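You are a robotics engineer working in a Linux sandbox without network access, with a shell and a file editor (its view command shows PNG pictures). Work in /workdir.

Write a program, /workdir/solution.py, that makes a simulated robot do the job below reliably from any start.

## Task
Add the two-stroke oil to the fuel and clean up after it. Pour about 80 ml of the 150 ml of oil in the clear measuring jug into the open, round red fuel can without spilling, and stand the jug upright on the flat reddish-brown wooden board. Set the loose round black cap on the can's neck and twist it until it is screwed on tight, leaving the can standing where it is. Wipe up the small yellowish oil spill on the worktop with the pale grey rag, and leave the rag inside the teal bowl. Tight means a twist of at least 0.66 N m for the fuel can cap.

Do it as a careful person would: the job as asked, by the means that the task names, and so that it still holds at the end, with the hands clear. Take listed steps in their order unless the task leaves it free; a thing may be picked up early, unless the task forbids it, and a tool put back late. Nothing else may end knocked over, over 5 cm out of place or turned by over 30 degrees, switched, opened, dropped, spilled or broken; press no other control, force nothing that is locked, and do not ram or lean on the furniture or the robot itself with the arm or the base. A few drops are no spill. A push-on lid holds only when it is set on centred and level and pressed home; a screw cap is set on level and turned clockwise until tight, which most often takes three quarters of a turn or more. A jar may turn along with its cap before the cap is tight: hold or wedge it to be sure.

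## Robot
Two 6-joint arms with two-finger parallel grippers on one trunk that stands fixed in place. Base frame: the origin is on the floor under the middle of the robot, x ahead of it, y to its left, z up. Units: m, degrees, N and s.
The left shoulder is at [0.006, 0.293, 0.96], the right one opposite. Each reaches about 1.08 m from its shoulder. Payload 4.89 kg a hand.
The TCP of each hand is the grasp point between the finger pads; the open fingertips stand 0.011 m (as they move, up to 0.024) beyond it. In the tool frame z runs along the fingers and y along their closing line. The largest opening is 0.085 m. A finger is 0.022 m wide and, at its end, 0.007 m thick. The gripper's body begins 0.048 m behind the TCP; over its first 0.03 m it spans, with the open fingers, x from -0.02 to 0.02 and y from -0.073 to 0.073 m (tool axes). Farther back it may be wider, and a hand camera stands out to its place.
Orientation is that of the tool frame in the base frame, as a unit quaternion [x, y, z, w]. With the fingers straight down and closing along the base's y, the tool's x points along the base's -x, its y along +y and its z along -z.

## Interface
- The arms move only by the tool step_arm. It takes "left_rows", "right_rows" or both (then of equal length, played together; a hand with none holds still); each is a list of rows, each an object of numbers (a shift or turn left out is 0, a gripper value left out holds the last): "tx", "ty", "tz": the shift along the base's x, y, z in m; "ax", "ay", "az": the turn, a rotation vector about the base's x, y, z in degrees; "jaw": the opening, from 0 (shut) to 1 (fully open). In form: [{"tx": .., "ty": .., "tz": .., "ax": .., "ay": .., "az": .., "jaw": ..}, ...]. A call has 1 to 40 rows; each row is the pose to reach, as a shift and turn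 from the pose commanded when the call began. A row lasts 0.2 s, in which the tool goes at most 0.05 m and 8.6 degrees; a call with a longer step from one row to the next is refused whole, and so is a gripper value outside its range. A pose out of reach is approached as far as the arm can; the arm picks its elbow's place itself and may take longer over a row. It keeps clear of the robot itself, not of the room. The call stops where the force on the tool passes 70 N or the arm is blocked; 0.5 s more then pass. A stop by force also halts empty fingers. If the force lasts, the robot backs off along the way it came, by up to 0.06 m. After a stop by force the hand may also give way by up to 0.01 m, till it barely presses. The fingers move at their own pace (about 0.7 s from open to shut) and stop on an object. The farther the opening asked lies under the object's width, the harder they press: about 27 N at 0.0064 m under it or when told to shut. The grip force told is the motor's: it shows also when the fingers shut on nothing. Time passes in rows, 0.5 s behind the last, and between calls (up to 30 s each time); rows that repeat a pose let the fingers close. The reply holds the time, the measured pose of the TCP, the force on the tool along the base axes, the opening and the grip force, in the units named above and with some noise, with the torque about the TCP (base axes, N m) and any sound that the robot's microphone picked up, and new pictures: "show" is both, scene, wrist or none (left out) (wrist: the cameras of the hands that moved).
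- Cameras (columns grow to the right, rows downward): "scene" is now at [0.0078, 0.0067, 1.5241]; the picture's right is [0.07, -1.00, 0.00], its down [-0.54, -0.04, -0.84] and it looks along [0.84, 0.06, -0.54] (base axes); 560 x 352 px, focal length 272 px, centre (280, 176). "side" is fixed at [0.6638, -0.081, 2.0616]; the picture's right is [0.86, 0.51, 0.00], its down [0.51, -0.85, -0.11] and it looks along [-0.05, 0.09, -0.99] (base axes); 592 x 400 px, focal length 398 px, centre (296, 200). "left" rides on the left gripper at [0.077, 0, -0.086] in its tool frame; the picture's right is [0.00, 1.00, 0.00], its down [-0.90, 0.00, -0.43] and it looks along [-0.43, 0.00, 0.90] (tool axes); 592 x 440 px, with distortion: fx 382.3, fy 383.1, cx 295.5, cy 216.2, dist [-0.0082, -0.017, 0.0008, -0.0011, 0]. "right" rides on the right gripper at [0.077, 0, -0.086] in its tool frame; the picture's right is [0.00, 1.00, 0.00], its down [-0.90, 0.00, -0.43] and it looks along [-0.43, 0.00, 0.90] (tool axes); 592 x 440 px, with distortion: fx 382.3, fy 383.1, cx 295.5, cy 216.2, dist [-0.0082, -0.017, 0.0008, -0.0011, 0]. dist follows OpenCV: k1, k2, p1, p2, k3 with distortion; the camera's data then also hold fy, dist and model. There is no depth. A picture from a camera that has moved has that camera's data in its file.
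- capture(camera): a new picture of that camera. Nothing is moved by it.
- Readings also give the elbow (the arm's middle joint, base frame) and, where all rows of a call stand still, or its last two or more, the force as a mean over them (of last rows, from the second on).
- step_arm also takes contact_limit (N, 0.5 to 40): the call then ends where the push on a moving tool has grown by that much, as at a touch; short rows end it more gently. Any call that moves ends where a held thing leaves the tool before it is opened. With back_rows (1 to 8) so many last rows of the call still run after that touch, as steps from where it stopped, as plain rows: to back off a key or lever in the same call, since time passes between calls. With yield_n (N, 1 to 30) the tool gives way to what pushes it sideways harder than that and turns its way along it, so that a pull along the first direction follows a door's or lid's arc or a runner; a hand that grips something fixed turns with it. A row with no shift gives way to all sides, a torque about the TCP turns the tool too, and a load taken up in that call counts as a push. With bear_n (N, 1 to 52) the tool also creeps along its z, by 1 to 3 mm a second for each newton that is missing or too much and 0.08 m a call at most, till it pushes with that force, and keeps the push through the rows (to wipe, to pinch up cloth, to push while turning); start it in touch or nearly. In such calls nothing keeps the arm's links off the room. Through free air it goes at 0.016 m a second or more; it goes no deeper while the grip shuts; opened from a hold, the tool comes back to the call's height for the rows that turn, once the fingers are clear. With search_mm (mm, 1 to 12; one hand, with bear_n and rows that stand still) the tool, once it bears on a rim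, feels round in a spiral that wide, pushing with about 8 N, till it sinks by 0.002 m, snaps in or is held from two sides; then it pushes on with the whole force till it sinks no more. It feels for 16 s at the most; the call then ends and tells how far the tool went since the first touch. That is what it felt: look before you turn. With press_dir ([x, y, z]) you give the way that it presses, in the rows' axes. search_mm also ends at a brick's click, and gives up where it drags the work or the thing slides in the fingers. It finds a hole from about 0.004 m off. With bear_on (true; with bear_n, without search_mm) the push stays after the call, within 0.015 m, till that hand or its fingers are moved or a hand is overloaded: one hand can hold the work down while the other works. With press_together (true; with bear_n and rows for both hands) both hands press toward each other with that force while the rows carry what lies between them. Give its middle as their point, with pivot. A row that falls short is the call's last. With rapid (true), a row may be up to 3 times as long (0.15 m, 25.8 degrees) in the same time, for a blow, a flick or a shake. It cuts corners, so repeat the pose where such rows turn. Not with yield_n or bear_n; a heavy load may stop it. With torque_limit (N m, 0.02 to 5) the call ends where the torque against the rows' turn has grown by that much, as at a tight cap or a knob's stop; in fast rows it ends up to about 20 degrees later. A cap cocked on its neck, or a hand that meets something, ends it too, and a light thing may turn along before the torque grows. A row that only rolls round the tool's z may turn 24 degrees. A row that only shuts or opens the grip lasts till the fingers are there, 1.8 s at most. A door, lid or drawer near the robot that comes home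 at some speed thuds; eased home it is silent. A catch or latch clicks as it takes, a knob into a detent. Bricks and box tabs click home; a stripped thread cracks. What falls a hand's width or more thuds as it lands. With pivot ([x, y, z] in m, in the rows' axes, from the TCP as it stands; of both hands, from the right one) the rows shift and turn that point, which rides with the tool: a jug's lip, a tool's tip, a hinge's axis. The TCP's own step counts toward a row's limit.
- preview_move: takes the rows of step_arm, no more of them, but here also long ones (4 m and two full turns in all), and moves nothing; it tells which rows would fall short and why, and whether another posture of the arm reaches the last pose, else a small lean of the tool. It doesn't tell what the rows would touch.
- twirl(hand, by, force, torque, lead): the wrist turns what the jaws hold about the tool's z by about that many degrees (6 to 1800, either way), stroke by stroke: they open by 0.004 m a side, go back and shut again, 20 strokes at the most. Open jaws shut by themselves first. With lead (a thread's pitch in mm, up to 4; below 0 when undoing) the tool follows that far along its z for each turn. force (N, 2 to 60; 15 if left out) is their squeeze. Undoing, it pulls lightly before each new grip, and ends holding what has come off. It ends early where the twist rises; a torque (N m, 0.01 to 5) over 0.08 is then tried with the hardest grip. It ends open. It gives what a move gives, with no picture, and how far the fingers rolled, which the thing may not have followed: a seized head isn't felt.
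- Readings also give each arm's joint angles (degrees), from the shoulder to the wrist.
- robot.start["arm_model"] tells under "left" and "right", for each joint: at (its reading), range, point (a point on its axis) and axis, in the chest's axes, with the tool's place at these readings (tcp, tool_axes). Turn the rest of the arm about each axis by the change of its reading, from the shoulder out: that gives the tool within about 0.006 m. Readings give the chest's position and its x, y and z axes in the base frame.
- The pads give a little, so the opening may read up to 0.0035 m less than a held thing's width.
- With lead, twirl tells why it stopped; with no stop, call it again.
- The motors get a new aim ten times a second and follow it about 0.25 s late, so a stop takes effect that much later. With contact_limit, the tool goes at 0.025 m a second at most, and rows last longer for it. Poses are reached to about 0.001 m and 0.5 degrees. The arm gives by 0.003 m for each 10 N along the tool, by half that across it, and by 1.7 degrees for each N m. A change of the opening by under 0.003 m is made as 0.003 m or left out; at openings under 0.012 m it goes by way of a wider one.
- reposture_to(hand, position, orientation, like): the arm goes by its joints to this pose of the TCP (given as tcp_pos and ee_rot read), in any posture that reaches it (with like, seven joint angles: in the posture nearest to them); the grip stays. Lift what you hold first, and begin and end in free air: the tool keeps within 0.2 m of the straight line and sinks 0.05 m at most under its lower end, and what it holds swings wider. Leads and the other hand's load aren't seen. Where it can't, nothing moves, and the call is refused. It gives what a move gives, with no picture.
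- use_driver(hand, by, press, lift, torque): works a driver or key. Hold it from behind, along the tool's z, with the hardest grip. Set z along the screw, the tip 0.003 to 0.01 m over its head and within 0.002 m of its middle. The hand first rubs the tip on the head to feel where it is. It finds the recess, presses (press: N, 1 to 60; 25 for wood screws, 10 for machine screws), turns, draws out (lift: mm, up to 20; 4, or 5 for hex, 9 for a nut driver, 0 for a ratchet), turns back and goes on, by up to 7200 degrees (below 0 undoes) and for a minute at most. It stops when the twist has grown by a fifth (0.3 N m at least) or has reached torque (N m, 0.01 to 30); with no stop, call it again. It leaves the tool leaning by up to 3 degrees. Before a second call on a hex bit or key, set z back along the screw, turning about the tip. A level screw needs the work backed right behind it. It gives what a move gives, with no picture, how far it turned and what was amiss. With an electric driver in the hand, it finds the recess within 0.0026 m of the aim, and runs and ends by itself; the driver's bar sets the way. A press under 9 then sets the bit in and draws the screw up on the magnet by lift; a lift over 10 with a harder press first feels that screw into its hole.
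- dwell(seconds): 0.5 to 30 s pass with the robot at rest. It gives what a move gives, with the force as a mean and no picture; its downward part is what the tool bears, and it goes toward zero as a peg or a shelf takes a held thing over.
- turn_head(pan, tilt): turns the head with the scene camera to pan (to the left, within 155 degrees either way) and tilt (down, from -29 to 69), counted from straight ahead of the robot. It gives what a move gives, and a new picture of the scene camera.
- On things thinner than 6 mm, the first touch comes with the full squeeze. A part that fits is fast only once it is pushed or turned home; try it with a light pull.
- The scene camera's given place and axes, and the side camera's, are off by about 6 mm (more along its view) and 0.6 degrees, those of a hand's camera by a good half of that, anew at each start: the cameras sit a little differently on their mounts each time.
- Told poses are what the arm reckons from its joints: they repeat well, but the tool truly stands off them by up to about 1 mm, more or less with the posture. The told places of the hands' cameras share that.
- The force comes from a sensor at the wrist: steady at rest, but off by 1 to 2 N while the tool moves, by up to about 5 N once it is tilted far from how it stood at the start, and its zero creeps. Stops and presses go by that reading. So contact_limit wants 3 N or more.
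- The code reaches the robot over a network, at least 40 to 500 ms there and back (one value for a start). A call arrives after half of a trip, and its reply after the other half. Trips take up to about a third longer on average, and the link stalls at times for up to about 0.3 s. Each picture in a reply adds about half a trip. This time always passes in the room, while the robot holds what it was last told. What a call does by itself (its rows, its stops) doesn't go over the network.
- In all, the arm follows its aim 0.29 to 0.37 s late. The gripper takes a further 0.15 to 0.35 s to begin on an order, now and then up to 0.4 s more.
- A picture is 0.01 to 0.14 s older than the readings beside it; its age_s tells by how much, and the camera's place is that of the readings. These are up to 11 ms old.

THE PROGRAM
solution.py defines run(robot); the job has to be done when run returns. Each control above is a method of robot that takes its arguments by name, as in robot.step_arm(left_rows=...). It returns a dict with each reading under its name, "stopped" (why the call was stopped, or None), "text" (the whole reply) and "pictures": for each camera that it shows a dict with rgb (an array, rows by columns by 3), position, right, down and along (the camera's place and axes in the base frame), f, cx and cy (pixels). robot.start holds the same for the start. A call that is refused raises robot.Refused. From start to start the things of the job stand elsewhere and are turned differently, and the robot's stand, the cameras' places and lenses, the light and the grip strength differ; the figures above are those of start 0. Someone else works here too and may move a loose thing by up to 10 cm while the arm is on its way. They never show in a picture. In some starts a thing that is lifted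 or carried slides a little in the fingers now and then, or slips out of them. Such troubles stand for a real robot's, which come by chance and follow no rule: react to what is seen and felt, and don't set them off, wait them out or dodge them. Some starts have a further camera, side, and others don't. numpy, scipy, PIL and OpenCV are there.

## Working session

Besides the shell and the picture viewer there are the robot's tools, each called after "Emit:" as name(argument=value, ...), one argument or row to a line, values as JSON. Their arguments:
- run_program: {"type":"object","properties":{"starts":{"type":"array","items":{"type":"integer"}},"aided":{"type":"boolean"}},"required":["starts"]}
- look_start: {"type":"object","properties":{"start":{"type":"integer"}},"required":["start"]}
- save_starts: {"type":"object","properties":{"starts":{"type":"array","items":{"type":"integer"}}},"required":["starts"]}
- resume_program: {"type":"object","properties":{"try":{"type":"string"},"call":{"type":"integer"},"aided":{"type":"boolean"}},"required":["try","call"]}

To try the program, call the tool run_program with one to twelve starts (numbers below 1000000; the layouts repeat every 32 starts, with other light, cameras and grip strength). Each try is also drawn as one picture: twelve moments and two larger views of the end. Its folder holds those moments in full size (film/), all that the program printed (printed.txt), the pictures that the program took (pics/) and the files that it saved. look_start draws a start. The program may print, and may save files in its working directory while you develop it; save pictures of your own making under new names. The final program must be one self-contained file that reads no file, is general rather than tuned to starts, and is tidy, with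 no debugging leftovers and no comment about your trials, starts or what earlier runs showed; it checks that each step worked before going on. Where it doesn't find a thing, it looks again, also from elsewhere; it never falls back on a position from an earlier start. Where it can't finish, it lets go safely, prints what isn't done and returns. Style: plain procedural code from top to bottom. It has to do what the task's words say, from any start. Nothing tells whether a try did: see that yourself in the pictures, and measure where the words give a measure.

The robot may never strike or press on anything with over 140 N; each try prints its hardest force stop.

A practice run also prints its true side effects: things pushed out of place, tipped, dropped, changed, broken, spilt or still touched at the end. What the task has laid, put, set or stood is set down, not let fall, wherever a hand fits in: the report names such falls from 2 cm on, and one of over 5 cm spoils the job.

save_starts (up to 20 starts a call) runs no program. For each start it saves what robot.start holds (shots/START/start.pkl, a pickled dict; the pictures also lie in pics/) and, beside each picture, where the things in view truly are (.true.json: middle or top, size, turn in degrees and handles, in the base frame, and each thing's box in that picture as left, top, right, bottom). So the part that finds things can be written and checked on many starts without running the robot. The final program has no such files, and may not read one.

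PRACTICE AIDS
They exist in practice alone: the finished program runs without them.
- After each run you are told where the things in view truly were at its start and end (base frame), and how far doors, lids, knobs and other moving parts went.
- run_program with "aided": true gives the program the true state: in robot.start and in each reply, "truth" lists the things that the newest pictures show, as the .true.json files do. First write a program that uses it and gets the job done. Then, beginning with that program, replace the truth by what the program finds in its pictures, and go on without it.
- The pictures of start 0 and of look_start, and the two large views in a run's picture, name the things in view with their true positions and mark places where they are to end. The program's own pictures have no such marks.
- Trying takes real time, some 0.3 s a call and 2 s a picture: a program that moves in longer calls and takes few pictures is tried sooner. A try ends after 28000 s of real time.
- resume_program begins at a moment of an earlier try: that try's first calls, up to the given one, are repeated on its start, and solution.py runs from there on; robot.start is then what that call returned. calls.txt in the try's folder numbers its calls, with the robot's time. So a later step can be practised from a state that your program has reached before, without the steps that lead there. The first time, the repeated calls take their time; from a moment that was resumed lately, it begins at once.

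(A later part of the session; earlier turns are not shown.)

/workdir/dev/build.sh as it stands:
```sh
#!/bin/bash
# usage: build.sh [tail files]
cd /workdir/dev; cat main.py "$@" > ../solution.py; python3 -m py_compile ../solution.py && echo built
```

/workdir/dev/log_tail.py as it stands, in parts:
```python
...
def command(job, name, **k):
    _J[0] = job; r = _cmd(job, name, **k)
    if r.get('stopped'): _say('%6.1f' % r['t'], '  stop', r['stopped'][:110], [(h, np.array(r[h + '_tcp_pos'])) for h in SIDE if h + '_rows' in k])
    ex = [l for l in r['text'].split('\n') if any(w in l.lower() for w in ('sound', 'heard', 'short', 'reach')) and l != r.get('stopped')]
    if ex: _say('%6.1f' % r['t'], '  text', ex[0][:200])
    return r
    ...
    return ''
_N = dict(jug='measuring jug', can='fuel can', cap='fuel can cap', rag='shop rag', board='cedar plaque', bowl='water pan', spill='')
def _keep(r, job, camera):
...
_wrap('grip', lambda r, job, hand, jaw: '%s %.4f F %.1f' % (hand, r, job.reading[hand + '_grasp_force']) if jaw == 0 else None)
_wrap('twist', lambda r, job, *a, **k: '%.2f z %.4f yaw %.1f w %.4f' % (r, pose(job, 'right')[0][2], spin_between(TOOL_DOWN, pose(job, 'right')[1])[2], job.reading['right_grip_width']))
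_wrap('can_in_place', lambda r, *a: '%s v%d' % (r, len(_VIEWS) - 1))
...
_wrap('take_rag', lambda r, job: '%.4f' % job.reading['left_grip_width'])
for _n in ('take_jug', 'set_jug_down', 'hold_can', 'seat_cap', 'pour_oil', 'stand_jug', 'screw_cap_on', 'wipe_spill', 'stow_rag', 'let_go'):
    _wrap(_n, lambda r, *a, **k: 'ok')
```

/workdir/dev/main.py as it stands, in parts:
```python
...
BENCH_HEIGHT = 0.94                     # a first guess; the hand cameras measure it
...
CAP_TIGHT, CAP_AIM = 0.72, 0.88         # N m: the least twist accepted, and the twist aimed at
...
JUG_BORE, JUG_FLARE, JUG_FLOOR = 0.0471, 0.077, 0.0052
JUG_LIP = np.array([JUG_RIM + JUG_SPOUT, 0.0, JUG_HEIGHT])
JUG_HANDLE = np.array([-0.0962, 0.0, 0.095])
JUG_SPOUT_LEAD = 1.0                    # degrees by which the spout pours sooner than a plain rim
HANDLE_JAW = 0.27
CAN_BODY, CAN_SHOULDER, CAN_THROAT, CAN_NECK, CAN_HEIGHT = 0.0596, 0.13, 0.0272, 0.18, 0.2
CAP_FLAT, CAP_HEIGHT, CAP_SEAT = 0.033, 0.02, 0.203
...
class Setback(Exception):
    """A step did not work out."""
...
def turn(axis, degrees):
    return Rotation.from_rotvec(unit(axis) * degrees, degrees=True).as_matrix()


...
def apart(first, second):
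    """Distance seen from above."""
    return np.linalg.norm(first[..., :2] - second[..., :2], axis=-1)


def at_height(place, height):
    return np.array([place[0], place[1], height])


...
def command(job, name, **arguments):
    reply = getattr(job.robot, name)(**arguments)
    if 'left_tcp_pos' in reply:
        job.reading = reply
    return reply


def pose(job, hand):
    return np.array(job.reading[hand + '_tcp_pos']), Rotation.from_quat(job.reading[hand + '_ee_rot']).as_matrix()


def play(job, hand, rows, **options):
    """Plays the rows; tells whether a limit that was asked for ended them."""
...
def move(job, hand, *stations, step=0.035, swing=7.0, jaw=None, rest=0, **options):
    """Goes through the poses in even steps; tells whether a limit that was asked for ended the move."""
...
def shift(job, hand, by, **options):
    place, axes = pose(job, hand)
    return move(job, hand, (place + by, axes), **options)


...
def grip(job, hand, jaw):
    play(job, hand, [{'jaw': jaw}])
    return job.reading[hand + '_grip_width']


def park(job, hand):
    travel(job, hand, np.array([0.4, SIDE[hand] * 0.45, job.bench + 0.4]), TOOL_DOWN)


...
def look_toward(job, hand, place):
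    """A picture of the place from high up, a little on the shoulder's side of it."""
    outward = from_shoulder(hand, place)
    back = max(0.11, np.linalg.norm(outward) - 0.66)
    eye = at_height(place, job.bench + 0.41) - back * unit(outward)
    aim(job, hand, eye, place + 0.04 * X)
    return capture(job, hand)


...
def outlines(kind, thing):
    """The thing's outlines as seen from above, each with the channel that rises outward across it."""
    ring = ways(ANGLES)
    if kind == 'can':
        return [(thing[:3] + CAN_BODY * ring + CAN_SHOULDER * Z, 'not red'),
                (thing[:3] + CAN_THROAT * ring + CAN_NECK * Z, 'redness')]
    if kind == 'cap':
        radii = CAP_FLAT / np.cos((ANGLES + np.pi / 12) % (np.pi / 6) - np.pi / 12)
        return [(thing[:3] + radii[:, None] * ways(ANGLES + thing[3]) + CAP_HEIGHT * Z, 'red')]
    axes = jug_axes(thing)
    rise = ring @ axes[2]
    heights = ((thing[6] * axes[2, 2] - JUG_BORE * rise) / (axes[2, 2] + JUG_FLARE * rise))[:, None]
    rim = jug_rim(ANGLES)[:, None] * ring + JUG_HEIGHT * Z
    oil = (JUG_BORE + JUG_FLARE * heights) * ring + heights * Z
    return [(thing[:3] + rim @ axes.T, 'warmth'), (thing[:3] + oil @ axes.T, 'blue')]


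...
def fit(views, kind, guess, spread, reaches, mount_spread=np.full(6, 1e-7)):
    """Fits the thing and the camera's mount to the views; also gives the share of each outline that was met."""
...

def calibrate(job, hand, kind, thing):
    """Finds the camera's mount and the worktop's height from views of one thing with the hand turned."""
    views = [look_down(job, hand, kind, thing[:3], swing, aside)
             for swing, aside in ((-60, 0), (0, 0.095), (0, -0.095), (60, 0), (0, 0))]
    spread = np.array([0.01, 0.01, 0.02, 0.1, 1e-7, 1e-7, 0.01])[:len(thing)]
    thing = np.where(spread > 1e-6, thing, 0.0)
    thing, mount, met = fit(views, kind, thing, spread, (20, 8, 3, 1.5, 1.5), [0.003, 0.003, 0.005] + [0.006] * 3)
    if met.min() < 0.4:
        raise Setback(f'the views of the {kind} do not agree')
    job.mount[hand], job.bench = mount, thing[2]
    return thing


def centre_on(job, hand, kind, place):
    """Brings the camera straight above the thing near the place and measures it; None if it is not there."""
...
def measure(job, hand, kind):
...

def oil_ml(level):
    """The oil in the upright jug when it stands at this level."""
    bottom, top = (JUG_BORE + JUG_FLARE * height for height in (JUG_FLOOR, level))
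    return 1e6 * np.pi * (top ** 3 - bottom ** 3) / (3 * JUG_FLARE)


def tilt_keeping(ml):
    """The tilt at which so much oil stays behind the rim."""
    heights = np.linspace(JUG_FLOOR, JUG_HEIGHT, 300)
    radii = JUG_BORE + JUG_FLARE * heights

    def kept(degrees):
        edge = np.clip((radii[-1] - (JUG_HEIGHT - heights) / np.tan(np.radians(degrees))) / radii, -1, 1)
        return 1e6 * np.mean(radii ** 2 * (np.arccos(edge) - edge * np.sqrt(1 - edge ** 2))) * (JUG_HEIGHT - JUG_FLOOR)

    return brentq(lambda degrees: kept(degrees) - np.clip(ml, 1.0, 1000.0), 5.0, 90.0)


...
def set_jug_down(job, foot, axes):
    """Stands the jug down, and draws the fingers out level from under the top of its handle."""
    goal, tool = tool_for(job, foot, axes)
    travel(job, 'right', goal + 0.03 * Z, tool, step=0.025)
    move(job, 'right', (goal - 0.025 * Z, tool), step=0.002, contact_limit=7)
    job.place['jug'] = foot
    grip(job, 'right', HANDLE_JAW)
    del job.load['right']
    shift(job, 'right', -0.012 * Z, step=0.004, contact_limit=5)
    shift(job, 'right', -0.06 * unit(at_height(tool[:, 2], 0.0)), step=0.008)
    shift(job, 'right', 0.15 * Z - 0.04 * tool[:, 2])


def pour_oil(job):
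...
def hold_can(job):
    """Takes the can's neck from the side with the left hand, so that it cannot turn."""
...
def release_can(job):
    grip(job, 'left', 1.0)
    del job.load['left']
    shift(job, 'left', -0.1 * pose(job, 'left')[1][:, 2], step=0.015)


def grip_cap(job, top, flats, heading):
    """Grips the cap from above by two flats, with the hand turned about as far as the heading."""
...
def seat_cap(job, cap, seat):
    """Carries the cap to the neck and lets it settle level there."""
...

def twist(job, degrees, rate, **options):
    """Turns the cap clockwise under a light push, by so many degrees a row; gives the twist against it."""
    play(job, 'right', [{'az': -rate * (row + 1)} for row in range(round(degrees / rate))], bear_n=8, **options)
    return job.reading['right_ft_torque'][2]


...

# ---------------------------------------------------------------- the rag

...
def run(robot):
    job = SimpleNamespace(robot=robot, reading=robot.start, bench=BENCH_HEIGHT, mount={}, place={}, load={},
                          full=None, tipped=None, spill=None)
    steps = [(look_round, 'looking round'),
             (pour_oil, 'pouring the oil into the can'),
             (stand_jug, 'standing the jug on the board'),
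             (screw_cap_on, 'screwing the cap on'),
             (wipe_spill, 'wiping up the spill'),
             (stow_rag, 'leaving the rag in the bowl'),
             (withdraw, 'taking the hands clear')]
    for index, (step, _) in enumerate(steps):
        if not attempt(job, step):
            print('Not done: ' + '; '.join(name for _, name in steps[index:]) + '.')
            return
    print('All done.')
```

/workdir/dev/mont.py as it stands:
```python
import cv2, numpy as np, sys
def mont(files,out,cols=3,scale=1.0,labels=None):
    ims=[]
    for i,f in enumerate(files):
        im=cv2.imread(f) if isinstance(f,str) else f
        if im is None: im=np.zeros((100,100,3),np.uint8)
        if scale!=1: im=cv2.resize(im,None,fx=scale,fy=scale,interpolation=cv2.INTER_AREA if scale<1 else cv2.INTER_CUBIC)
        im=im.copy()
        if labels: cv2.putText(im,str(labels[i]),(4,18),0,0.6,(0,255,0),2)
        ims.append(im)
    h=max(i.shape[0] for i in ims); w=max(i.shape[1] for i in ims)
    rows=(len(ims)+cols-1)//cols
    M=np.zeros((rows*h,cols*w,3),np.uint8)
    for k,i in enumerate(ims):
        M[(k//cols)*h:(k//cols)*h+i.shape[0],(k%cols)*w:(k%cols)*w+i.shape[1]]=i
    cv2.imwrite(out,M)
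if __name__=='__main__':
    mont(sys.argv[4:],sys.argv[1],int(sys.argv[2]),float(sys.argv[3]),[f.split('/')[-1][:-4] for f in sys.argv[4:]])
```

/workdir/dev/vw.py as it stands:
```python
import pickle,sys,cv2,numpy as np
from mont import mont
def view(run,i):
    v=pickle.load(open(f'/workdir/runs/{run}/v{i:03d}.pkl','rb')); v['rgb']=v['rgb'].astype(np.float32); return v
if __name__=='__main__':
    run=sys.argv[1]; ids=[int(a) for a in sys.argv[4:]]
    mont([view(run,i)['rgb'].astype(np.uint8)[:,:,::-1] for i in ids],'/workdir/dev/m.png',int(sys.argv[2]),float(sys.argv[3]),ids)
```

Emit:
run_program(
  starts=[5],
  aided=true,
)

```text
start 5: the program ran to its end; ended at 536 s after 259 calls; force stops 0; side effects: none; picture: runs/014_start5/film.png
truly, at the start (base frame, m): measuring jug middle [0.54, 0.055, 1.012], turned -90.0 degrees; fuel can middle [0.57, -0.15, 1.04], turned -90.0 degrees; cedar plaque middle [0.77, -0.21, 0.949], turned -90.0 degrees; shop rag middle [0.747, 0.353, 0.944], its own corners [[0.68, 0.423, 0.941], [0.678, 0.416, 0.942], [0.679, 0.412, 0.944], [0.688, 0.417, 0.946]], 29% lying open; water pan top [0.8, 0.09, 0.944], turned -90.0 degrees
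truly, at the end (base frame, m): measuring jug middle [0.77, -0.222, 1.031], turned -75.0 degrees; fuel can middle [0.565, -0.156, 1.04], turned -119.0 degrees; cedar plaque middle [0.77, -0.21, 0.949], turned -90.0 degrees; shop rag middle [0.747, 0.353, 0.944], its own corners [[0.68, 0.423, 0.941], [0.678, 0.416, 0.942], [0.679, 0.412, 0.944], [0.688, 0.417, 0.946]], 29% lying open; water pan top [0.8, 0.09, 0.944], turned -90.0 degrees; fuel can cap middle [0.565, -0.156, 1.151], turned 72.0 degrees
truly, parts that move: drill chuck wheel turns from 0 (shut) to 360 (open) degrees: -0 at the start, -0 to -0 on the way, -0 at the end; drill trigger slides from 0 (shut) to 8 (open) mm: -0 at the start, -0 to -0 on the way, -0 at the end
Poured 79 ml of 151 ml.
Setback: the fingers have not got the cap.
Setback: the hand met something on its way to the neck.
Setback: the hand met something on its way to the neck.
Setback: the hand met something on its way to the neck.
Setback: the hand met something on its way to the neck.
Not done: screwing the cap on; wiping up the spill; leaving the rag in the bowl; taking the hands clear.
```

```bash
cd /workdir/runs/014_start5; cut -c1-200 log.txt | sed -n 8,75p
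```

```text
  43.3 fit jug v11 [ 0.5449  0.0712  0.9409  1.5714 -0.0026 -0.004   0.0259] met [0.97 1.  ] ([0.54, 0.055, 1.012], -90.0, 0)
  58.9 fit jug v16 [0.5403 0.0717 0.9404 1.5719 0.     0.     0.0259] met [0.88 1.  ] ([0.54, 0.055, 1.012], -90.0, 0)
  58.9 calibrate left [ 0.0018 -0.0025  0.0006  0.0011  0.0045  0.0019] bench 0.9404
  71.2 fit jug v17 [ 0.5402  0.0716  0.9405  1.5677  0.0006 -0.0001  0.0259] met [0.95 1.  ] ([0.54, 0.055, 1.012], -90.0, 0)
  74.6 fit jug v18 [ 0.5403  0.0716  0.9405  1.5694 -0.0007 -0.0003  0.0259] met [0.82 1.  ] ([0.54, 0.055, 1.012], -90.0, 0)
  76.6 grip right 0.0099 F 27.5
  78.1 take_jug ok
  80.9 fit jug v19 [0.5399 0.0733 0.971  1.5652 0.006  0.0027 0.0259] met [0.83 1.  ] ([0.54, 0.057, 1.043], -90.0, 0)
  80.9 gauge 151.4 ml, pitch 25.0
  91.2 can_in_place True v20
 115.9 tip_jug 75.99
 125.7 fit jug v21 [0.5396 0.0722 0.9711 1.5849 0.0026 0.0006 0.0172] met [0.82 1.  ] ([0.54, 0.056, 1.043], -89.0, 0)
 125.7 gauge 86.9 ml, pitch 24.9
 136.1 can_in_place True v22
 159.2 tip_jug 77.22
 169.1 fit jug v23 [ 0.5398  0.0712  0.9709  1.5796  0.0026 -0.0057  0.0152] met [0.84 1.  ] ([0.539, 0.055, 1.043], -89.0, 0)
 169.1 gauge 72.0 ml, pitch 25.0
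 169.1 pour_oil ok
 172.5   text left hand out of reach, approached as far as the arm can: row 11 (row 11: joint 3 at its end (1 is at the shoulder); short by 0.011 m and 3.0 degrees)
 174.6 sight left board v25 [ 0.7638 -0.0944  0.9404] -> (array([ 0.766 , -0.206 ,  0.9404]), np.float64(-0.7))
 190.9   stop stopped in row 19 (right hand): the force on the tool changed by as much as was asked; the commanded pose now  [('right', array([ 0.7836, -0.3024,  1.0578]))]
 197.5 set_jug_down ok
 205.0 fit jug v26 [ 0.7664 -0.2072  0.9585  1.8331  0.0028 -0.0002  0.0147] met [0.88 0.94] ([0.77, -0.222, 1.031], -75.0, 0)
 205.0 stand_jug ok
 217.0 fit can v27 [ 0.5705 -0.148   0.9403] met [1.   0.98] ([0.57, -0.15, 1.04], -90.0, 0)
 230.1 grip left 0.0675 F 25.2
 230.1 hold_can ok
 233.8 fit can v28 [ 0.5704 -0.1497  0.9398] met [0.57 0.86] ([0.57, -0.15, 1.04], -90.0, 0)
 237.3 sight right cap v29 [ 0.5444 -0.3189  0.9404] -> (array([ 0.552 , -0.33  ,  0.9404]), np.float64(-0.89))
 240.1 fit cap v30 [ 0.5497 -0.3298  0.9383 -0.0021] met [0.98] ([0.55, -0.33, 0.95], -90.0, 0)
 240.1 fit cap v30 [ 0.5498 -0.3298  0.94    0.3212] met [0.86] ([0.55, -0.33, 0.95], -90.0, 0)
 251.0 grip right 0.0656 F 26.9
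 259.0   stop stopped in row 18 (right hand): the force on the tool changed by as much as was asked; the commanded pose now  [('right', array([ 0.5702, -0.1499,  1.1628]))]
 262.0 seat_cap ok
 267.5 fit cap v31 [ 0.5703 -0.1497  1.1417 -0.0077] met [0.95] ([0.57, -0.15, 1.152], -90.0, 0)
 267.5 fit cap v31 [ 0.5704 -0.1497  1.143   0.4559] met [0.62] ([0.57, -0.15, 1.152], -90.0, 0)
 278.1 grip right 0.0656 F 26.6
 282.8 twist 0.07 z 1.1638 yaw 79.7 w 0.0656
 287.5 twist 0.06 z 1.1629 yaw 39.5 w 0.0656
 292.2 twist 0.05 z 1.1624 yaw -0.5 w 0.0656
 296.9   stop stopped in row 20 (right hand): the torque grew by the amount asked; the commanded pose is now the measured on [('right', array([ 0.57  , -0.1489,  1.1623]))]
 296.9 twist -0.24 z 1.1623 yaw -38.1 w 0.0656
 298.0   stop stopped in row 3 (right hand): the torque grew by the amount asked; the commanded pose is now the measured one [('right', array([ 0.5699, -0.1489,  1.1622]))]
 298.0 twist -0.39 z 1.1622 yaw -39.3 w 0.0656
 299.1   stop stopped in row 3 (right hand): the torque grew by the amount asked; the commanded pose is now the measured one [('right', array([ 0.5698, -0.1489,  1.1622]))]
 299.1 twist -0.43 z 1.1622 yaw -40.4 w 0.0656
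 300.1   stop stopped in row 3 (right hand): the torque grew by the amount asked; the commanded pose is now the measured one [('right', array([ 0.5696, -0.1489,  1.1622]))]
 300.1 twist -0.37 z 1.1622 yaw -41.8 w 0.0656
 301.2   stop stopped in row 3 (right hand): the torque grew by the amount asked; the commanded pose is now the measured one [('right', array([ 0.5695, -0.1489,  1.1622]))]
 301.2 twist -0.30 z 1.1622 yaw -42.9 w 0.0656
 302.3   stop stopped in row 3 (right hand): the torque grew by the amount asked; the commanded pose is now the measured one [('right', array([ 0.5695, -0.1489,  1.1622]))]
 302.3 twist -0.14 z 1.1622 yaw -43.8 w 0.0656
 303.3   stop stopped in row 3 (right hand): the torque grew by the amount asked; the commanded pose is now the measured one [('right', array([ 0.5694, -0.1488,  1.1621]))]
 303.3 twist -0.17 z 1.1621 yaw -44.4 w 0.0656
 304.3   stop stopped in row 3 (right hand): the torque grew by the amount asked; the commanded pose is now the measured one [('right', array([ 0.5693, -0.1489,  1.1621]))]
 304.3 twist -0.10 z 1.1621 yaw -45.0 w 0.0656
 305.3   stop stopped in row 3 (right hand): the torque grew by the amount asked; the commanded pose is now the measured one [('right', array([ 0.5692, -0.1489,  1.1621]))]
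 305.3 twist -0.11 z 1.1621 yaw -45.6 w 0.0656
 306.3   stop stopped in row 3 (right hand): the torque grew by the amount asked; the commanded pose is now the measured one [('right', array([ 0.5691, -0.149 ,  1.1621]))]
 306.3 twist -0.14 z 1.1621 yaw -46.3 w 0.0656
 307.3   stop stopped in row 3 (right hand): the torque grew by the amount asked; the commanded pose is now the measured one [('right', array([ 0.569 , -0.1491,  1.1621]))]
 307.3 twist -0.11 z 1.1621 yaw -46.9 w 0.0656
 308.3   stop stopped in row 3 (right hand): the torque grew by the amount asked; the commanded pose is now the measured one [('right', array([ 0.5689, -0.1492,  1.1621]))]
 308.3 twist -0.10 z 1.1621 yaw -47.5 w 0.0656
 309.3   stop stopped in row 3 (right hand): the torque grew by the amount asked; the commanded pose is now the measured one [('right', array([ 0.5688, -0.1495,  1.1622]))]
 309.3 twist -0.10 z 1.1622 yaw -48.2 w 0.0656
 310.3   stop stopped in row 3 (right hand): the torque grew by the amount asked; the commanded pose is now the measured one [('right', array([ 0.5687, -0.1496,  1.1622]))]
 310.3 twist -0.10 z 1.1622 yaw -48.7 w 0.0656
```

View /workdir/runs/014_start5/film.png

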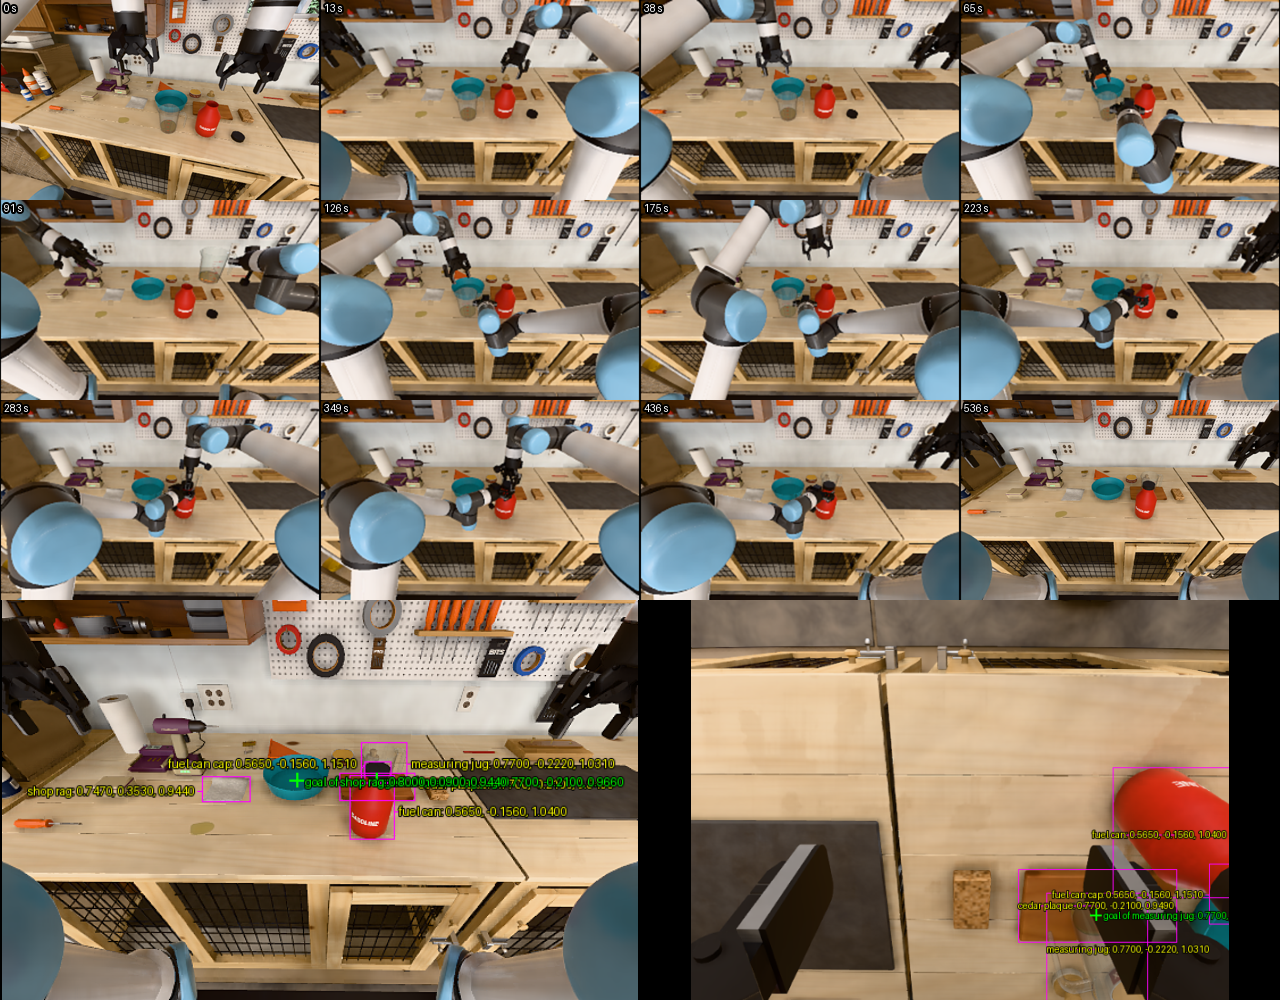

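```bash
cd /workdir/runs/014_start5; cut -c1-150 log.txt | grep -v "  stop stopped in row [123] " | sed -n 58,140p; grep -n "neck\|torque\|twist\|tq" /workdir/dev/aided1.py
```

```text
 306.3 twist -0.14 z 1.1621 yaw -46.3 w 0.0656
 307.3 twist -0.11 z 1.1621 yaw -46.9 w 0.0656
 308.3 twist -0.10 z 1.1621 yaw -47.5 w 0.0656
 309.3 twist -0.10 z 1.1622 yaw -48.2 w 0.0656
 310.3 twist -0.10 z 1.1622 yaw -48.7 w 0.0656
 311.3 twist -0.06 z 1.1622 yaw -49.2 w 0.0656
 312.3 twist -0.10 z 1.1622 yaw -49.7 w 0.0656
 313.3 twist -0.09 z 1.1622 yaw -50.3 w 0.0656
 314.3 twist -0.06 z 1.1622 yaw -50.7 w 0.0656
 315.3 twist -0.03 z 1.1622 yaw -51.1 w 0.0656
 316.3 twist -0.08 z 1.1622 yaw -51.7 w 0.0656
 317.3 twist -0.07 z 1.1622 yaw -52.1 w 0.0656
 318.2 twist -0.04 z 1.1622 yaw -52.5 w 0.0656
 319.2 twist -0.08 z 1.1622 yaw -52.7 w 0.0656
 320.2 twist -0.08 z 1.1622 yaw -53.3 w 0.0656
 321.2 twist -0.04 z 1.1623 yaw -53.7 w 0.0656
 322.2 twist -0.07 z 1.1623 yaw -54.3 w 0.0656
 323.2 twist -0.08 z 1.1623 yaw -54.7 w 0.0656
 324.2 twist -0.09 z 1.1623 yaw -55.0 w 0.0656
 325.2 twist -0.01 z 1.1623 yaw -55.5 w 0.0656
 326.1 twist 0.04 z 1.1623 yaw -55.8 w 0.0656
 327.1 twist 0.01 z 1.1623 yaw -55.9 w 0.0656
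 328.0 twist -0.05 z 1.1623 yaw -56.5 w 0.0656
 329.0 twist -0.10 z 1.1623 yaw -56.7 w 0.0656
 330.0 twist -0.02 z 1.1623 yaw -57.2 w 0.0656
 331.0 twist -0.08 z 1.1622 yaw -57.7 w 0.0656
 332.0 twist -0.05 z 1.1622 yaw -58.2 w 0.0656
 333.0 twist -0.07 z 1.1622 yaw -58.6 w 0.0656
 334.0 twist -0.07 z 1.1621 yaw -59.0 w 0.0656
 334.9 twist -0.02 z 1.1621 yaw -59.0 w 0.0656
 335.9 twist 0.01 z 1.1621 yaw -59.5 w 0.0656
 336.9 twist -0.05 z 1.1621 yaw -59.9 w 0.0656
 337.8 twist -0.03 z 1.1621 yaw -60.3 w 0.0656
 338.8 twist -0.03 z 1.1620 yaw -60.7 w 0.0656
 339.8 twist -0.05 z 1.1620 yaw -60.9 w 0.0656
 340.8 twist -0.06 z 1.1620 yaw -61.5 w 0.0656
 341.8 twist -0.08 z 1.1620 yaw -62.0 w 0.0656
 342.8 twist -0.06 z 1.1620 yaw -62.4 w 0.0656
 343.7 twist 0.03 z 1.1620 yaw -62.7 w 0.0656
 344.7 twist -0.04 z 1.1620 yaw -62.9 w 0.0656
 345.7 twist -0.06 z 1.1622 yaw -63.3 w 0.0656
 346.7 twist -0.06 z 1.1622 yaw -63.8 w 0.0656
 347.6 twist 0.04 z 1.1622 yaw -64.1 w 0.0656
 348.6 twist -0.07 z 1.1622 yaw -64.3 w 0.0656
 349.6 twist -0.06 z 1.1622 yaw -64.8 w 0.0656
 350.6 twist -0.05 z 1.1620 yaw -65.3 w 0.0656
 351.6 twist -0.08 z 1.1620 yaw -65.7 w 0.0656
 352.6 twist -0.07 z 1.1620 yaw -66.2 w 0.0656
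 353.5 twist 0.06 z 1.1620 yaw -66.5 w 0.0656
 354.5 twist -0.06 z 1.1620 yaw -66.7 w 0.0656
 355.5 twist -0.05 z 1.1620 yaw -67.2 w 0.0656
 356.5 twist -0.06 z 1.1620 yaw -67.6 w 0.0656
 357.5 twist -0.05 z 1.1622 yaw -68.0 w 0.0656
 358.4 twist 0.10 z 1.1622 yaw -68.2 w 0.0656
 359.4 twist -0.07 z 1.1622 yaw -68.5 w 0.0656
 360.4 twist -0.06 z 1.1622 yaw -69.0 w 0.0656
 361.4 twist -0.05 z 1.1622 yaw -69.4 w 0.0656
 362.4 twist -0.04 z 1.1622 yaw -69.9 w 0.0656
 363.4 twist -0.03 z 1.1622 yaw -70.3 w 0.0656
 364.4 twist -0.06 z 1.1622 yaw -70.8 w 0.0656
 365.3 twist 0.06 z 1.1622 yaw -71.0 w 0.0656
 366.3 twist -0.05 z 1.1622 yaw -71.2 w 0.0656
 367.3 twist -0.06 z 1.1622 yaw -71.7 w 0.0656
 368.3 twist -0.07 z 1.1620 yaw -72.2 w 0.0656
 369.3 twist -0.07 z 1.1620 yaw -72.6 w 0.0656
 370.3 twist -0.05 z 1.1620 yaw -73.0 w 0.0656
 371.2 twist -0.02 z 1.1620 yaw -73.5 w 0.0656
 372.2 twist -0.06 z 1.1620 yaw -73.7 w 0.0656
 373.2 twist -0.07 z 1.1621 yaw -74.2 w 0.0656
 374.2 twist -0.06 z 1.1621 yaw -74.6 w 0.0656
 375.2 twist -0.04 z 1.1621 yaw -75.0 w 0.0656
 376.1 twist 0.05 z 1.1621 yaw -75.5 w 0.0656
 377.1 twist -0.05 z 1.1621 yaw -75.6 w 0.0656
 378.1 twist -0.05 z 1.1620 yaw -76.0 w 0.0656
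 379.1 twist -0.04 z 1.1620 yaw -76.5 w 0.0656
 380.1 twist -0.06 z 1.1620 yaw -76.9 w 0.0656
 381.0 twist 0.08 z 1.1620 yaw -77.2 w 0.0656
 382.0 twist -0.05 z 1.1620 yaw -77.4 w 0.0656
 383.0 twist -0.08 z 1.1621 yaw -77.9 w 0.0656
 384.0 twist -0.07 z 1.1621 yaw -78.2 w 0.0656
 384.9 twist 0.04 z 1.1621 yaw -78.6 w 0.0656
 385.9 twist -0.05 z 1.1621 yaw -78.7 w 0.0656
 386.9 twist -0.06 z 1.1621 yaw -79.1 w 0.0656
68:    r=call('step_arm',right_rows=[{'az':-4*k} for k in range(1,34)],bear_n=8,torque_limit=0.6); tot=132
69:    while r['right_ft_torque'][2]<0.75 and tot<260:
71:    print('cap',tot,r['right_ft_torque'],r['right_grasp_force'])
```

```bash
cd /workdir/dev; sed -n '/hold.*can/I,/rag/p' aided1.py | head -80; cat ../runs/010_start5/printed.txt | cut -c1-220 | grep -i -A25 "neck\|hold" | head -50
```

```text
    upd('pre hold'); C=cen('fuel can')+[0,0,0.1]
    d=unit([0.75,-0.66,0]); a=np.radians(10); z=d*np.cos(a)+np.array([0,0,-np.sin(a)])
    G=frame(z,np.cross([0,0,1],d)); P=C+[0,0,-0.015]
    move('left',P-0.12*z+[0,0,0.08],G); move('left',P-0.08*z,G); upd('hold','left'); C=cen('fuel can')+[0,0,0.1]; P=C+[0,0,-0.015]
    move('left',P,G,step=0.01,contact_limit=6); grip('left',0)
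    move(h,C+[0,0,0.1],R0); upd('cap over','right'); inhand('fuel can cap',h,'over')
    p,R=pose(h); C=cen('fuel can')+[0,0,0.1]; o=(p-cen('fuel can cap'))*[1,1,0]
    move(h,C+o+[0,0,0.04],R0); move(h,C+o,R0,step=0.004,contact_limit=5)
    r=call('step_arm',right_rows=[{'az':-4*k} for k in range(1,34)],bear_n=8,torque_limit=0.6); tot=132
    while r['right_ft_torque'][2]<0.75 and tot<260:
        r=call('step_arm',right_rows=[{'az':-1*k} for k in range(1,3)],bear_n=8); tot+=2
    print('cap',tot,r['right_ft_torque'],r['right_grasp_force'])
    grip(h,1); p,R=pose(h); move(h,p+[0,0,0.12],R); upd('capped','right'); S['held']=[]
    grip('left',1); move('left',P-0.1*z,G); move('left',[0.45,C[1]+0.35,1.25],G); move('left',[0.6,C[1]+0.5,1.2],DOWN); upd('rag search','left')
```

```bash
cd /workdir/runs/014_start5; ls film; cut -c1-170 log.txt | grep -v "  stop stopped in row [123] " | sed -n '150,400p' | awk 'NR%1==0' | tail -42; cut -c1-200 ../010_start5/printed.txt | grep -i "grip\|cap " | head; sed -n 1,3p calls.txt; grep -n "" calls.txt | sed -n '78,100p' | cut -c1-160
```

```text
00_0s.png
01_13s.png
02_38s.png
03_65s.png
04_91s.png
05_126s.png
06_175s.png
07_223s.png
08_283s.png
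09_349s.png
10_436s.png
11_536s.png
 436.4 hold_can RAISED Setback('the hand met something on its way to the neck')
 436.4 screw_cap_on RAISED Setback('the hand met something on its way to the neck')
 448.2 let_go ok
 454.6 fit can v33 [ 0.5732 -0.15    0.9408] met [0.27 0.57] ([0.562, -0.156, 1.04], -122.0, 0)
 465.7   stop stopped in row 21 (left hand): the force on the tool changed by as much as was asked; the commanded pose now l [('left', array([ 0.5682, -0.1466,  1.1272]))
 465.7 hold_can RAISED Setback('the hand met something on its way to the neck')
 465.7 screw_cap_on RAISED Setback('the hand met something on its way to the neck')
 477.7 let_go ok
 484.1 fit can v34 [ 0.5729 -0.1481  0.9439] met [0.21 0.62] ([0.563, -0.156, 1.04], -121.0, 0)
 495.0   stop stopped in row 20 (left hand): the force on the tool changed by as much as was asked; the commanded pose now l [('left', array([ 0.5687, -0.1468,  1.1262]))
 495.0 hold_can RAISED Setback('the hand met something on its way to the neck')
 495.0 screw_cap_on RAISED Setback('the hand met something on its way to the neck')
 507.1 let_go ok
 513.5 fit can v35 [ 0.5732 -0.1477  0.947 ] met [0.19 0.58] ([0.564, -0.155, 1.04], -120.0, 0)
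 524.4   stop stopped in row 21 (left hand): the force on the tool changed by as much as was asked; the commanded pose now l [('left', array([ 0.5661, -0.1426,  1.1268]))
 524.4 hold_can RAISED Setback('the hand met something on its way to the neck')
 524.4 screw_cap_on RAISED Setback('the hand met something on its way to the neck')
 536.4 let_go ok
cap 168 [-0.08, 0.16, 0.82] 27.2
1 2.9 s step_arm
2 5.8 s step_arm
3 7.0 s turn_head
78:78 197.5 s step_arm
79:79 205.0 s step_arm
80:80 205.1 s capture
81:81 211.9 s step_arm
82:82 217.0 s step_arm
83:83 217.0 s capture
84:84 223.1 s step_arm
85:85 228.0 s step_arm
86:86 230.1 s step_arm
87:87 233.8 s step_arm
88:88 233.9 s capture
89:89 237.3 s step_arm
90:90 237.3 s capture
91:91 240.1 s step_arm
92:92 240.2 s capture
93:93 246.7 s step_arm
94:94 248.8 s step_arm
95:95 251.0 s step_arm
96:96 254.9 s step_arm
97:97 259.0 s step_arm
98:98 260.5 s step_arm
99:99 262.0 s step_arm
100:100 267.5 s step_arm
```

```bash
cd /workdir/dev; python3 vw.py 014_start5 2 1.2 27 28 31 32
```

```text
(no output)
```

View /workdir/dev/m.png

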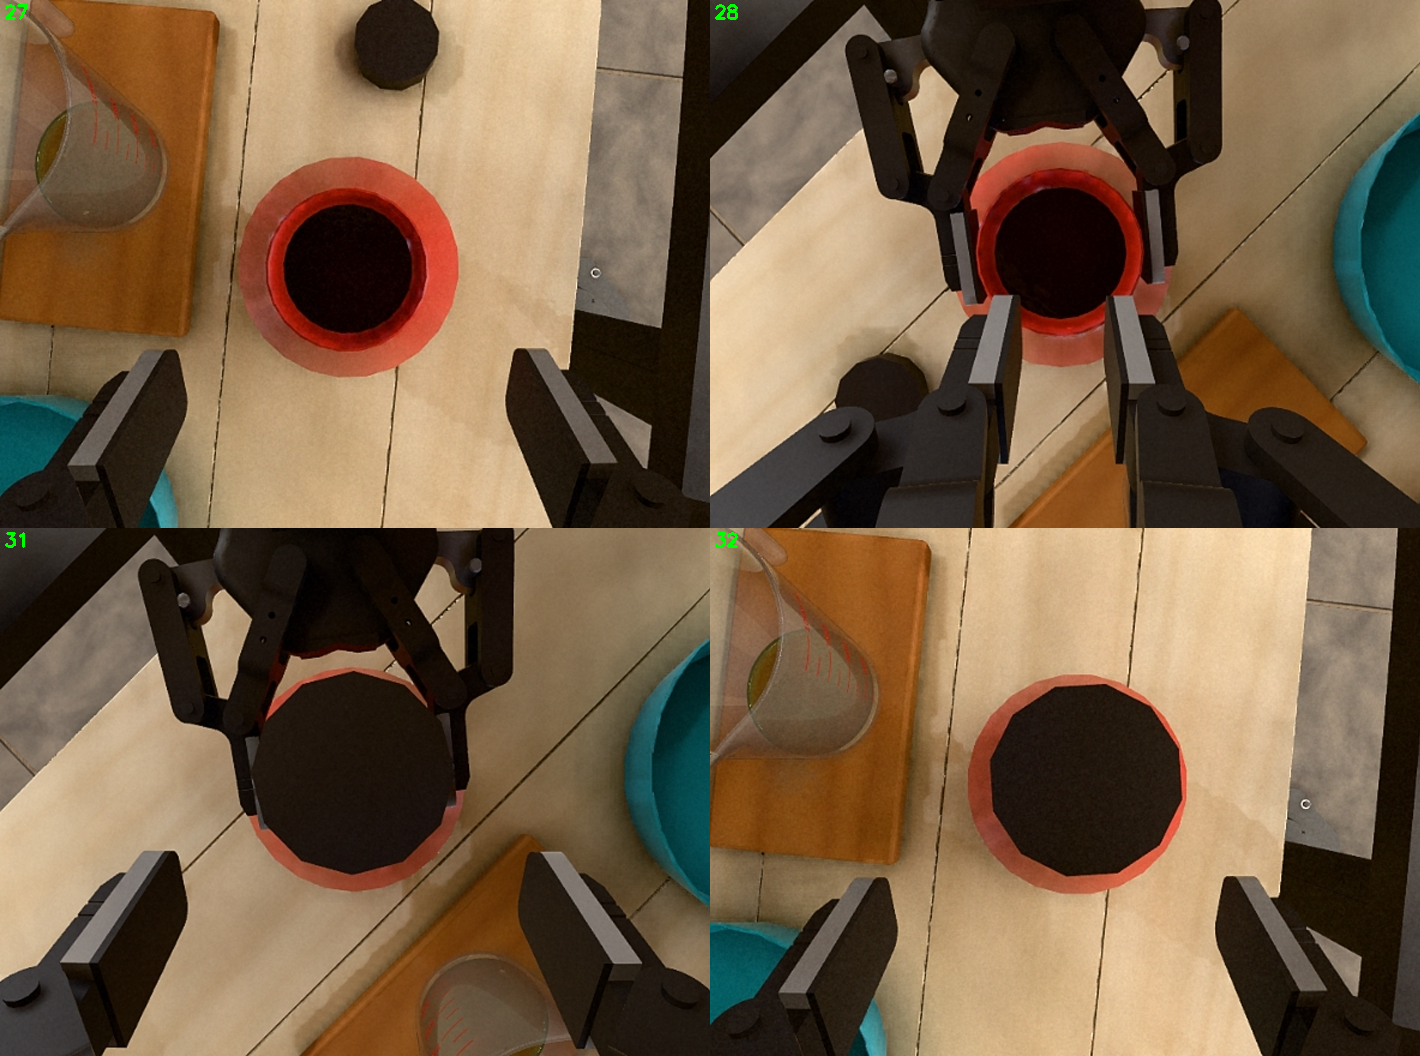

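```bash
cd /workdir/dev; python3 - <<'E'
s=open('main.py').read()
s=s.replace("""    if kind == 'can':
        return [(thing[:3] + CAN_BODY * ring + CAN_SHOULDER * Z, 'not red'),
                (thing[:3] + CAN_THROAT * ring + CAN_NECK * Z, 'redness')]
""","""    if kind in ('can', 'covered can'):
        body = (thing[:3] + CAN_BODY * ring + CAN_SHOULDER * Z, 'not red')
        return [body, (thing[:3] + CAN_THROAT * ring + CAN_NECK * Z, 'redness')] if kind == 'can' else [body]
""")
old=s[s.index("    if kind == 'can':\n        thing, _, met = fit([view], kind, place"):s.index("def calibrate")]
new='''    if kind == 'can':
        for shape, least in (('can', [0.35, 0.7]), ('covered can', 0.6)):
            thing, _, met = fit([view], shape, place, [0.02, 0.02, 0.003], (20, 8, 3, 2))
            if (met > least).all():
                return thing
        return None
    fits = [fit([view], kind, np.r_[place, phase], [0.02, 0.02, 0.003, 0.2], (25, 8, 3, 2)) for phase in (0, 0.26)]
    thing, _, met = max(fits, key=lambda result: result[2].min())
    return thing if met.min() > 0.5 else None


'''
s=s.replace(old,new)
s=s.replace("np.linalg.norm(outward) - 0.66)","np.linalg.norm(outward) - 0.63)")
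s=s.replace("    shift(job, 'right', 0.15 * Z - 0.04 * tool[:, 2])\n","    shift(job, 'right', 0.15 * Z - 0.04 * tool[:, 2])\n    grip(job, 'right', 1.0)\n")
s=s.replace("JUG_SPOUT_LEAD = 1.0 ","JUG_SPOUT_LEAD = 0.0 ")
old=s[s.index("def twist("):s.index("# ---------------------------------------------------------------- the rag")]
new='''def put_cap_on(job):
    park(job, 'right')
    hold_can(job)
    covered = 'cap' in job.place and apart(job.place['cap'], job.place['can']) < 0.03
    seat = at_height(job.place['can'] if covered else measure(job, 'right', 'can'), job.bench + CAP_SEAT)
    for _ in range(4):
        cap = measure(job, 'right', 'cap')
        if apart(cap, seat) < 0.003:
            return
        seat_cap(job, cap, seat)
    raise Setback('the cap does not sit in the middle of the neck')


def twist(job, degrees, rate, **options):
    """Turns the cap clockwise under a light push, by so many degrees a row; tells whether a limit ended it."""
    return play(job, 'right', [{'az': -rate * (row + 1)} for row in range(round(degrees / rate))], bear_n=8, **options)


def screw_stroke(job):
    """Runs the gripped cap down until it resists, then tightens it by small steps; gives the highest twist."""
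    idle = job.reading['right_ft_torque'][2]
    for _ in range(5):
        if not twist(job, 40, 2.0, torque_limit=0.25):
            continue
        most = 0.0
        for nudge in range(14):
            twist(job, 1.5, 0.5)
            most = max(most, job.reading['right_ft_torque'][2] - idle)
            if most > CAP_AIM or (nudge > 5 and most < 0.2):
                break
        if most > 0.2:
            return most
    return 0.0


def tighten_cap(job):
    if 'left' not in job.load:
        park(job, 'right')
        hold_can(job)
    seat = at_height(job.place['can'], job.bench + CAP_SEAT)
    torque = 0.0
    for _ in range(5):
        cap = centre_on(job, 'right', 'cap', seat)
        if cap is None or apart(cap, seat) > 0.006:
            raise Setback('the cap does not sit right on the can')
        if torque > CAP_TIGHT:
            print(f'Tightened the cap to {torque:.2f} N m.')
            park(job, 'right')
            release_can(job)
            return
        grip_cap(job, at_height(cap, seat[2] + CAP_HEIGHT), cap[3], 110)
        torque = screw_stroke(job)
        grip(job, 'right', 1.0)
        shift(job, 'right', 0.05 * Z, step=0.015)
    raise Setback('the cap does not get tight')


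'''
s=s.replace(old,new)
s=s.replace("""             (screw_cap_on, 'screwing the cap on'),
""","""             (put_cap_on, 'setting the cap on the neck'),
             (tighten_cap, 'screwing the cap tight'),
""")
open('main.py','w').write(s)
s=open('log_tail.py').read()
s=s.replace("'%.2f z %.4f yaw %.1f w %.4f' % (r, pose","'%.2f (left %.2f) z %.4f yaw %.1f w %.4f' % (job.reading['right_ft_torque'][2], job.reading['left_ft_torque'][2], pose")
s=s.replace("'screw_cap_on'","'put_cap_on', 'tighten_cap'").replace("_N = dict(","_N = dict(**{'covered can': 'fuel can'}, ")
s=s.replace("r['stopped'][:110]","r['stopped'][:75]")
open('log_tail.py','w').write(s)
E
cat > dump_tail.py <<'E'

def run(robot):
    job = SimpleNamespace(robot=robot, reading=robot.start, bench=BENCH_HEIGHT, mount={}, place={}, load={})
    park(job, 'left')
    p, R = pose(job, 'right')
    top = np.array([0.55, -0.02, 1.25])
    move(job, 'right', (at_height(p, 1.25), R), (top, R))
    move(job, 'right', *[(top, turn(-X, a) @ R) for a in np.linspace(5, 115, 40)])
    command(job, 'dwell', seconds=15)
E
./build.sh dump_tail.py; grep -n "169\.\|125\.[5-9]" ../runs/014_start5/calls.txt
```

```text
built
56:56 125.7 s step_arm
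57:57 125.8 s capture
66:66 169.1 s step_arm
67:67 169.1 s capture
```

```bash
cd /workdir/dev; sed -i 's/\[0.55, -0.02, 1.25\]/[0.55, 0.05, 1.27]/' dump_tail.py; ./build.sh dump_tail.py
```

```text
built
```

Emit:
resume_program(
  try="014_start5",
  call=67,
)

```text
start 5: the program ran to its end; ended at 199 s after 4 calls; force stops 0; side effects: oil jug tipped; spilled 62 ml or g; oil jug is still touched; something was spilt; picture: runs/015_start5/film.png
truly, at the start (base frame, m): measuring jug middle [0.54, 0.055, 1.012], turned -90.0 degrees; fuel can middle [0.57, -0.15, 1.04], turned -90.0 degrees; cedar plaque middle [0.77, -0.21, 0.949], turned -90.0 degrees; shop rag middle [0.747, 0.353, 0.944], its own corners [[0.68, 0.423, 0.941], [0.678, 0.416, 0.942], [0.679, 0.412, 0.944], [0.688, 0.417, 0.946]], 29% lying open; water pan top [0.8, 0.09, 0.944], turned -90.0 degrees
truly, at the end (base frame, m): measuring jug middle [0.56, 0.017, 1.191], turned 100.0 degrees; fuel can middle [0.57, -0.15, 1.04], turned -90.0 degrees; cedar plaque middle [0.77, -0.21, 0.949], turned -90.0 degrees; shop rag middle [0.747, 0.353, 0.944], its own corners [[0.68, 0.423, 0.941], [0.678, 0.416, 0.942], [0.679, 0.412, 0.944], [0.688, 0.417, 0.946]], 29% lying open; water pan top [0.8, 0.09, 0.944], turned -90.0 degrees; water pan middle [0.8, 0.09, 0.968], turned -90.0 degrees
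truly, parts that move: drill chuck wheel turns from 0 (shut) to 360 (open) degrees: -0 at the start, -0 to -0 on the way, -0 at the end
```

```bash
cd /workdir/dev; grep -n " 80\.[5-9]\| 81\.0" ../runs/014_start5/calls.txt
```

```text
46:46 80.9 s step_arm
47:47 80.9 s capture
```

Emit:
resume_program(
  try="014_start5",
  call=57,
)

```text
start 5: the program ran to its end; ended at 156 s after 4 calls; force stops 0; side effects: oil jug tipped; spilled 79 ml or g; oil jug is still touched; something was spilt; picture: runs/016_start5/film.png
truly, at the start (base frame, m): measuring jug middle [0.54, 0.055, 1.012], turned -90.0 degrees; fuel can middle [0.57, -0.15, 1.04], turned -90.0 degrees; cedar plaque middle [0.77, -0.21, 0.949], turned -90.0 degrees; shop rag middle [0.747, 0.353, 0.944], its own corners [[0.68, 0.423, 0.941], [0.678, 0.416, 0.942], [0.679, 0.412, 0.944], [0.688, 0.417, 0.946]], 29% lying open; water pan top [0.8, 0.09, 0.944], turned -90.0 degrees
truly, at the end (base frame, m): measuring jug middle [0.559, 0.015, 1.192], turned 100.0 degrees; fuel can middle [0.57, -0.15, 1.04], turned -90.0 degrees; cedar plaque middle [0.77, -0.21, 0.949], turned -90.0 degrees; shop rag middle [0.747, 0.353, 0.944], its own corners [[0.68, 0.423, 0.941], [0.678, 0.416, 0.942], [0.679, 0.412, 0.944], [0.688, 0.417, 0.946]], 29% lying open; water pan top [0.8, 0.09, 0.944], turned -90.0 degrees; water pan middle [0.8, 0.09, 0.968], turned -90.0 degrees
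truly, parts that move: drill chuck wheel turns from 0 (shut) to 360 (open) degrees: -0 at the start, -0 to -0 on the way, -0 at the end
```

Emit:
resume_program(
  try="014_start5",
  call=47,
)

```text
start 5: the program ran to its end; ended at 111 s after 4 calls; force stops 0; side effects: oil jug tipped; spilled 147 ml or g; oil jug is still touched; something was spilt; picture: runs/017_start5/film.png
truly, at the start (base frame, m): measuring jug middle [0.54, 0.055, 1.012], turned -90.0 degrees; fuel can middle [0.57, -0.15, 1.04], turned -90.0 degrees; cedar plaque middle [0.77, -0.21, 0.949], turned -90.0 degrees; shop rag middle [0.747, 0.353, 0.944], its own corners [[0.68, 0.423, 0.941], [0.678, 0.416, 0.942], [0.679, 0.412, 0.944], [0.688, 0.417, 0.946]], 29% lying open; water pan top [0.8, 0.09, 0.944], turned -90.0 degrees
truly, at the end (base frame, m): measuring jug middle [0.558, 0.018, 1.191], turned 97.0 degrees; fuel can middle [0.57, -0.15, 1.04], turned -90.0 degrees; cedar plaque middle [0.77, -0.21, 0.949], turned -90.0 degrees; shop rag middle [0.747, 0.353, 0.944], its own corners [[0.68, 0.423, 0.941], [0.678, 0.416, 0.942], [0.679, 0.412, 0.944], [0.688, 0.417, 0.946]], 29% lying open; water pan top [0.8, 0.09, 0.944], turned -90.0 degrees; water pan middle [0.8, 0.09, 0.968], turned -90.0 degrees
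```

```bash
cd /workdir/dev; python3 - <<'E'
s=open('main.py').read()
old=s[s.index("def oil_ml"):s.index("def tilt_keeping")]
s=s.replace(old,'''def oil_ml(level):
    """The oil in the upright jug when its edge shows at this level."""
    return JUG_ML_PER_M * (level - JUG_DRY_LEVEL)


''')
s=s.replace("JUG_SPOUT_LEAD = 0.0 ","JUG_SPOUT_LEAD = 0.35")
s=s.replace("JUG_LIP = ","JUG_ML_PER_M, JUG_DRY_LEVEL = 7900.0, 0.0069\nJUG_LIP = ",1)
open('main.py','w').write(s)
from main import *
print([round(tilt_keeping(v),2) for v in (150,82,70,65)])
E
./build.sh log_tail.py
```

```text
[71.43, 76.15, 77.1, 77.52]
built
```

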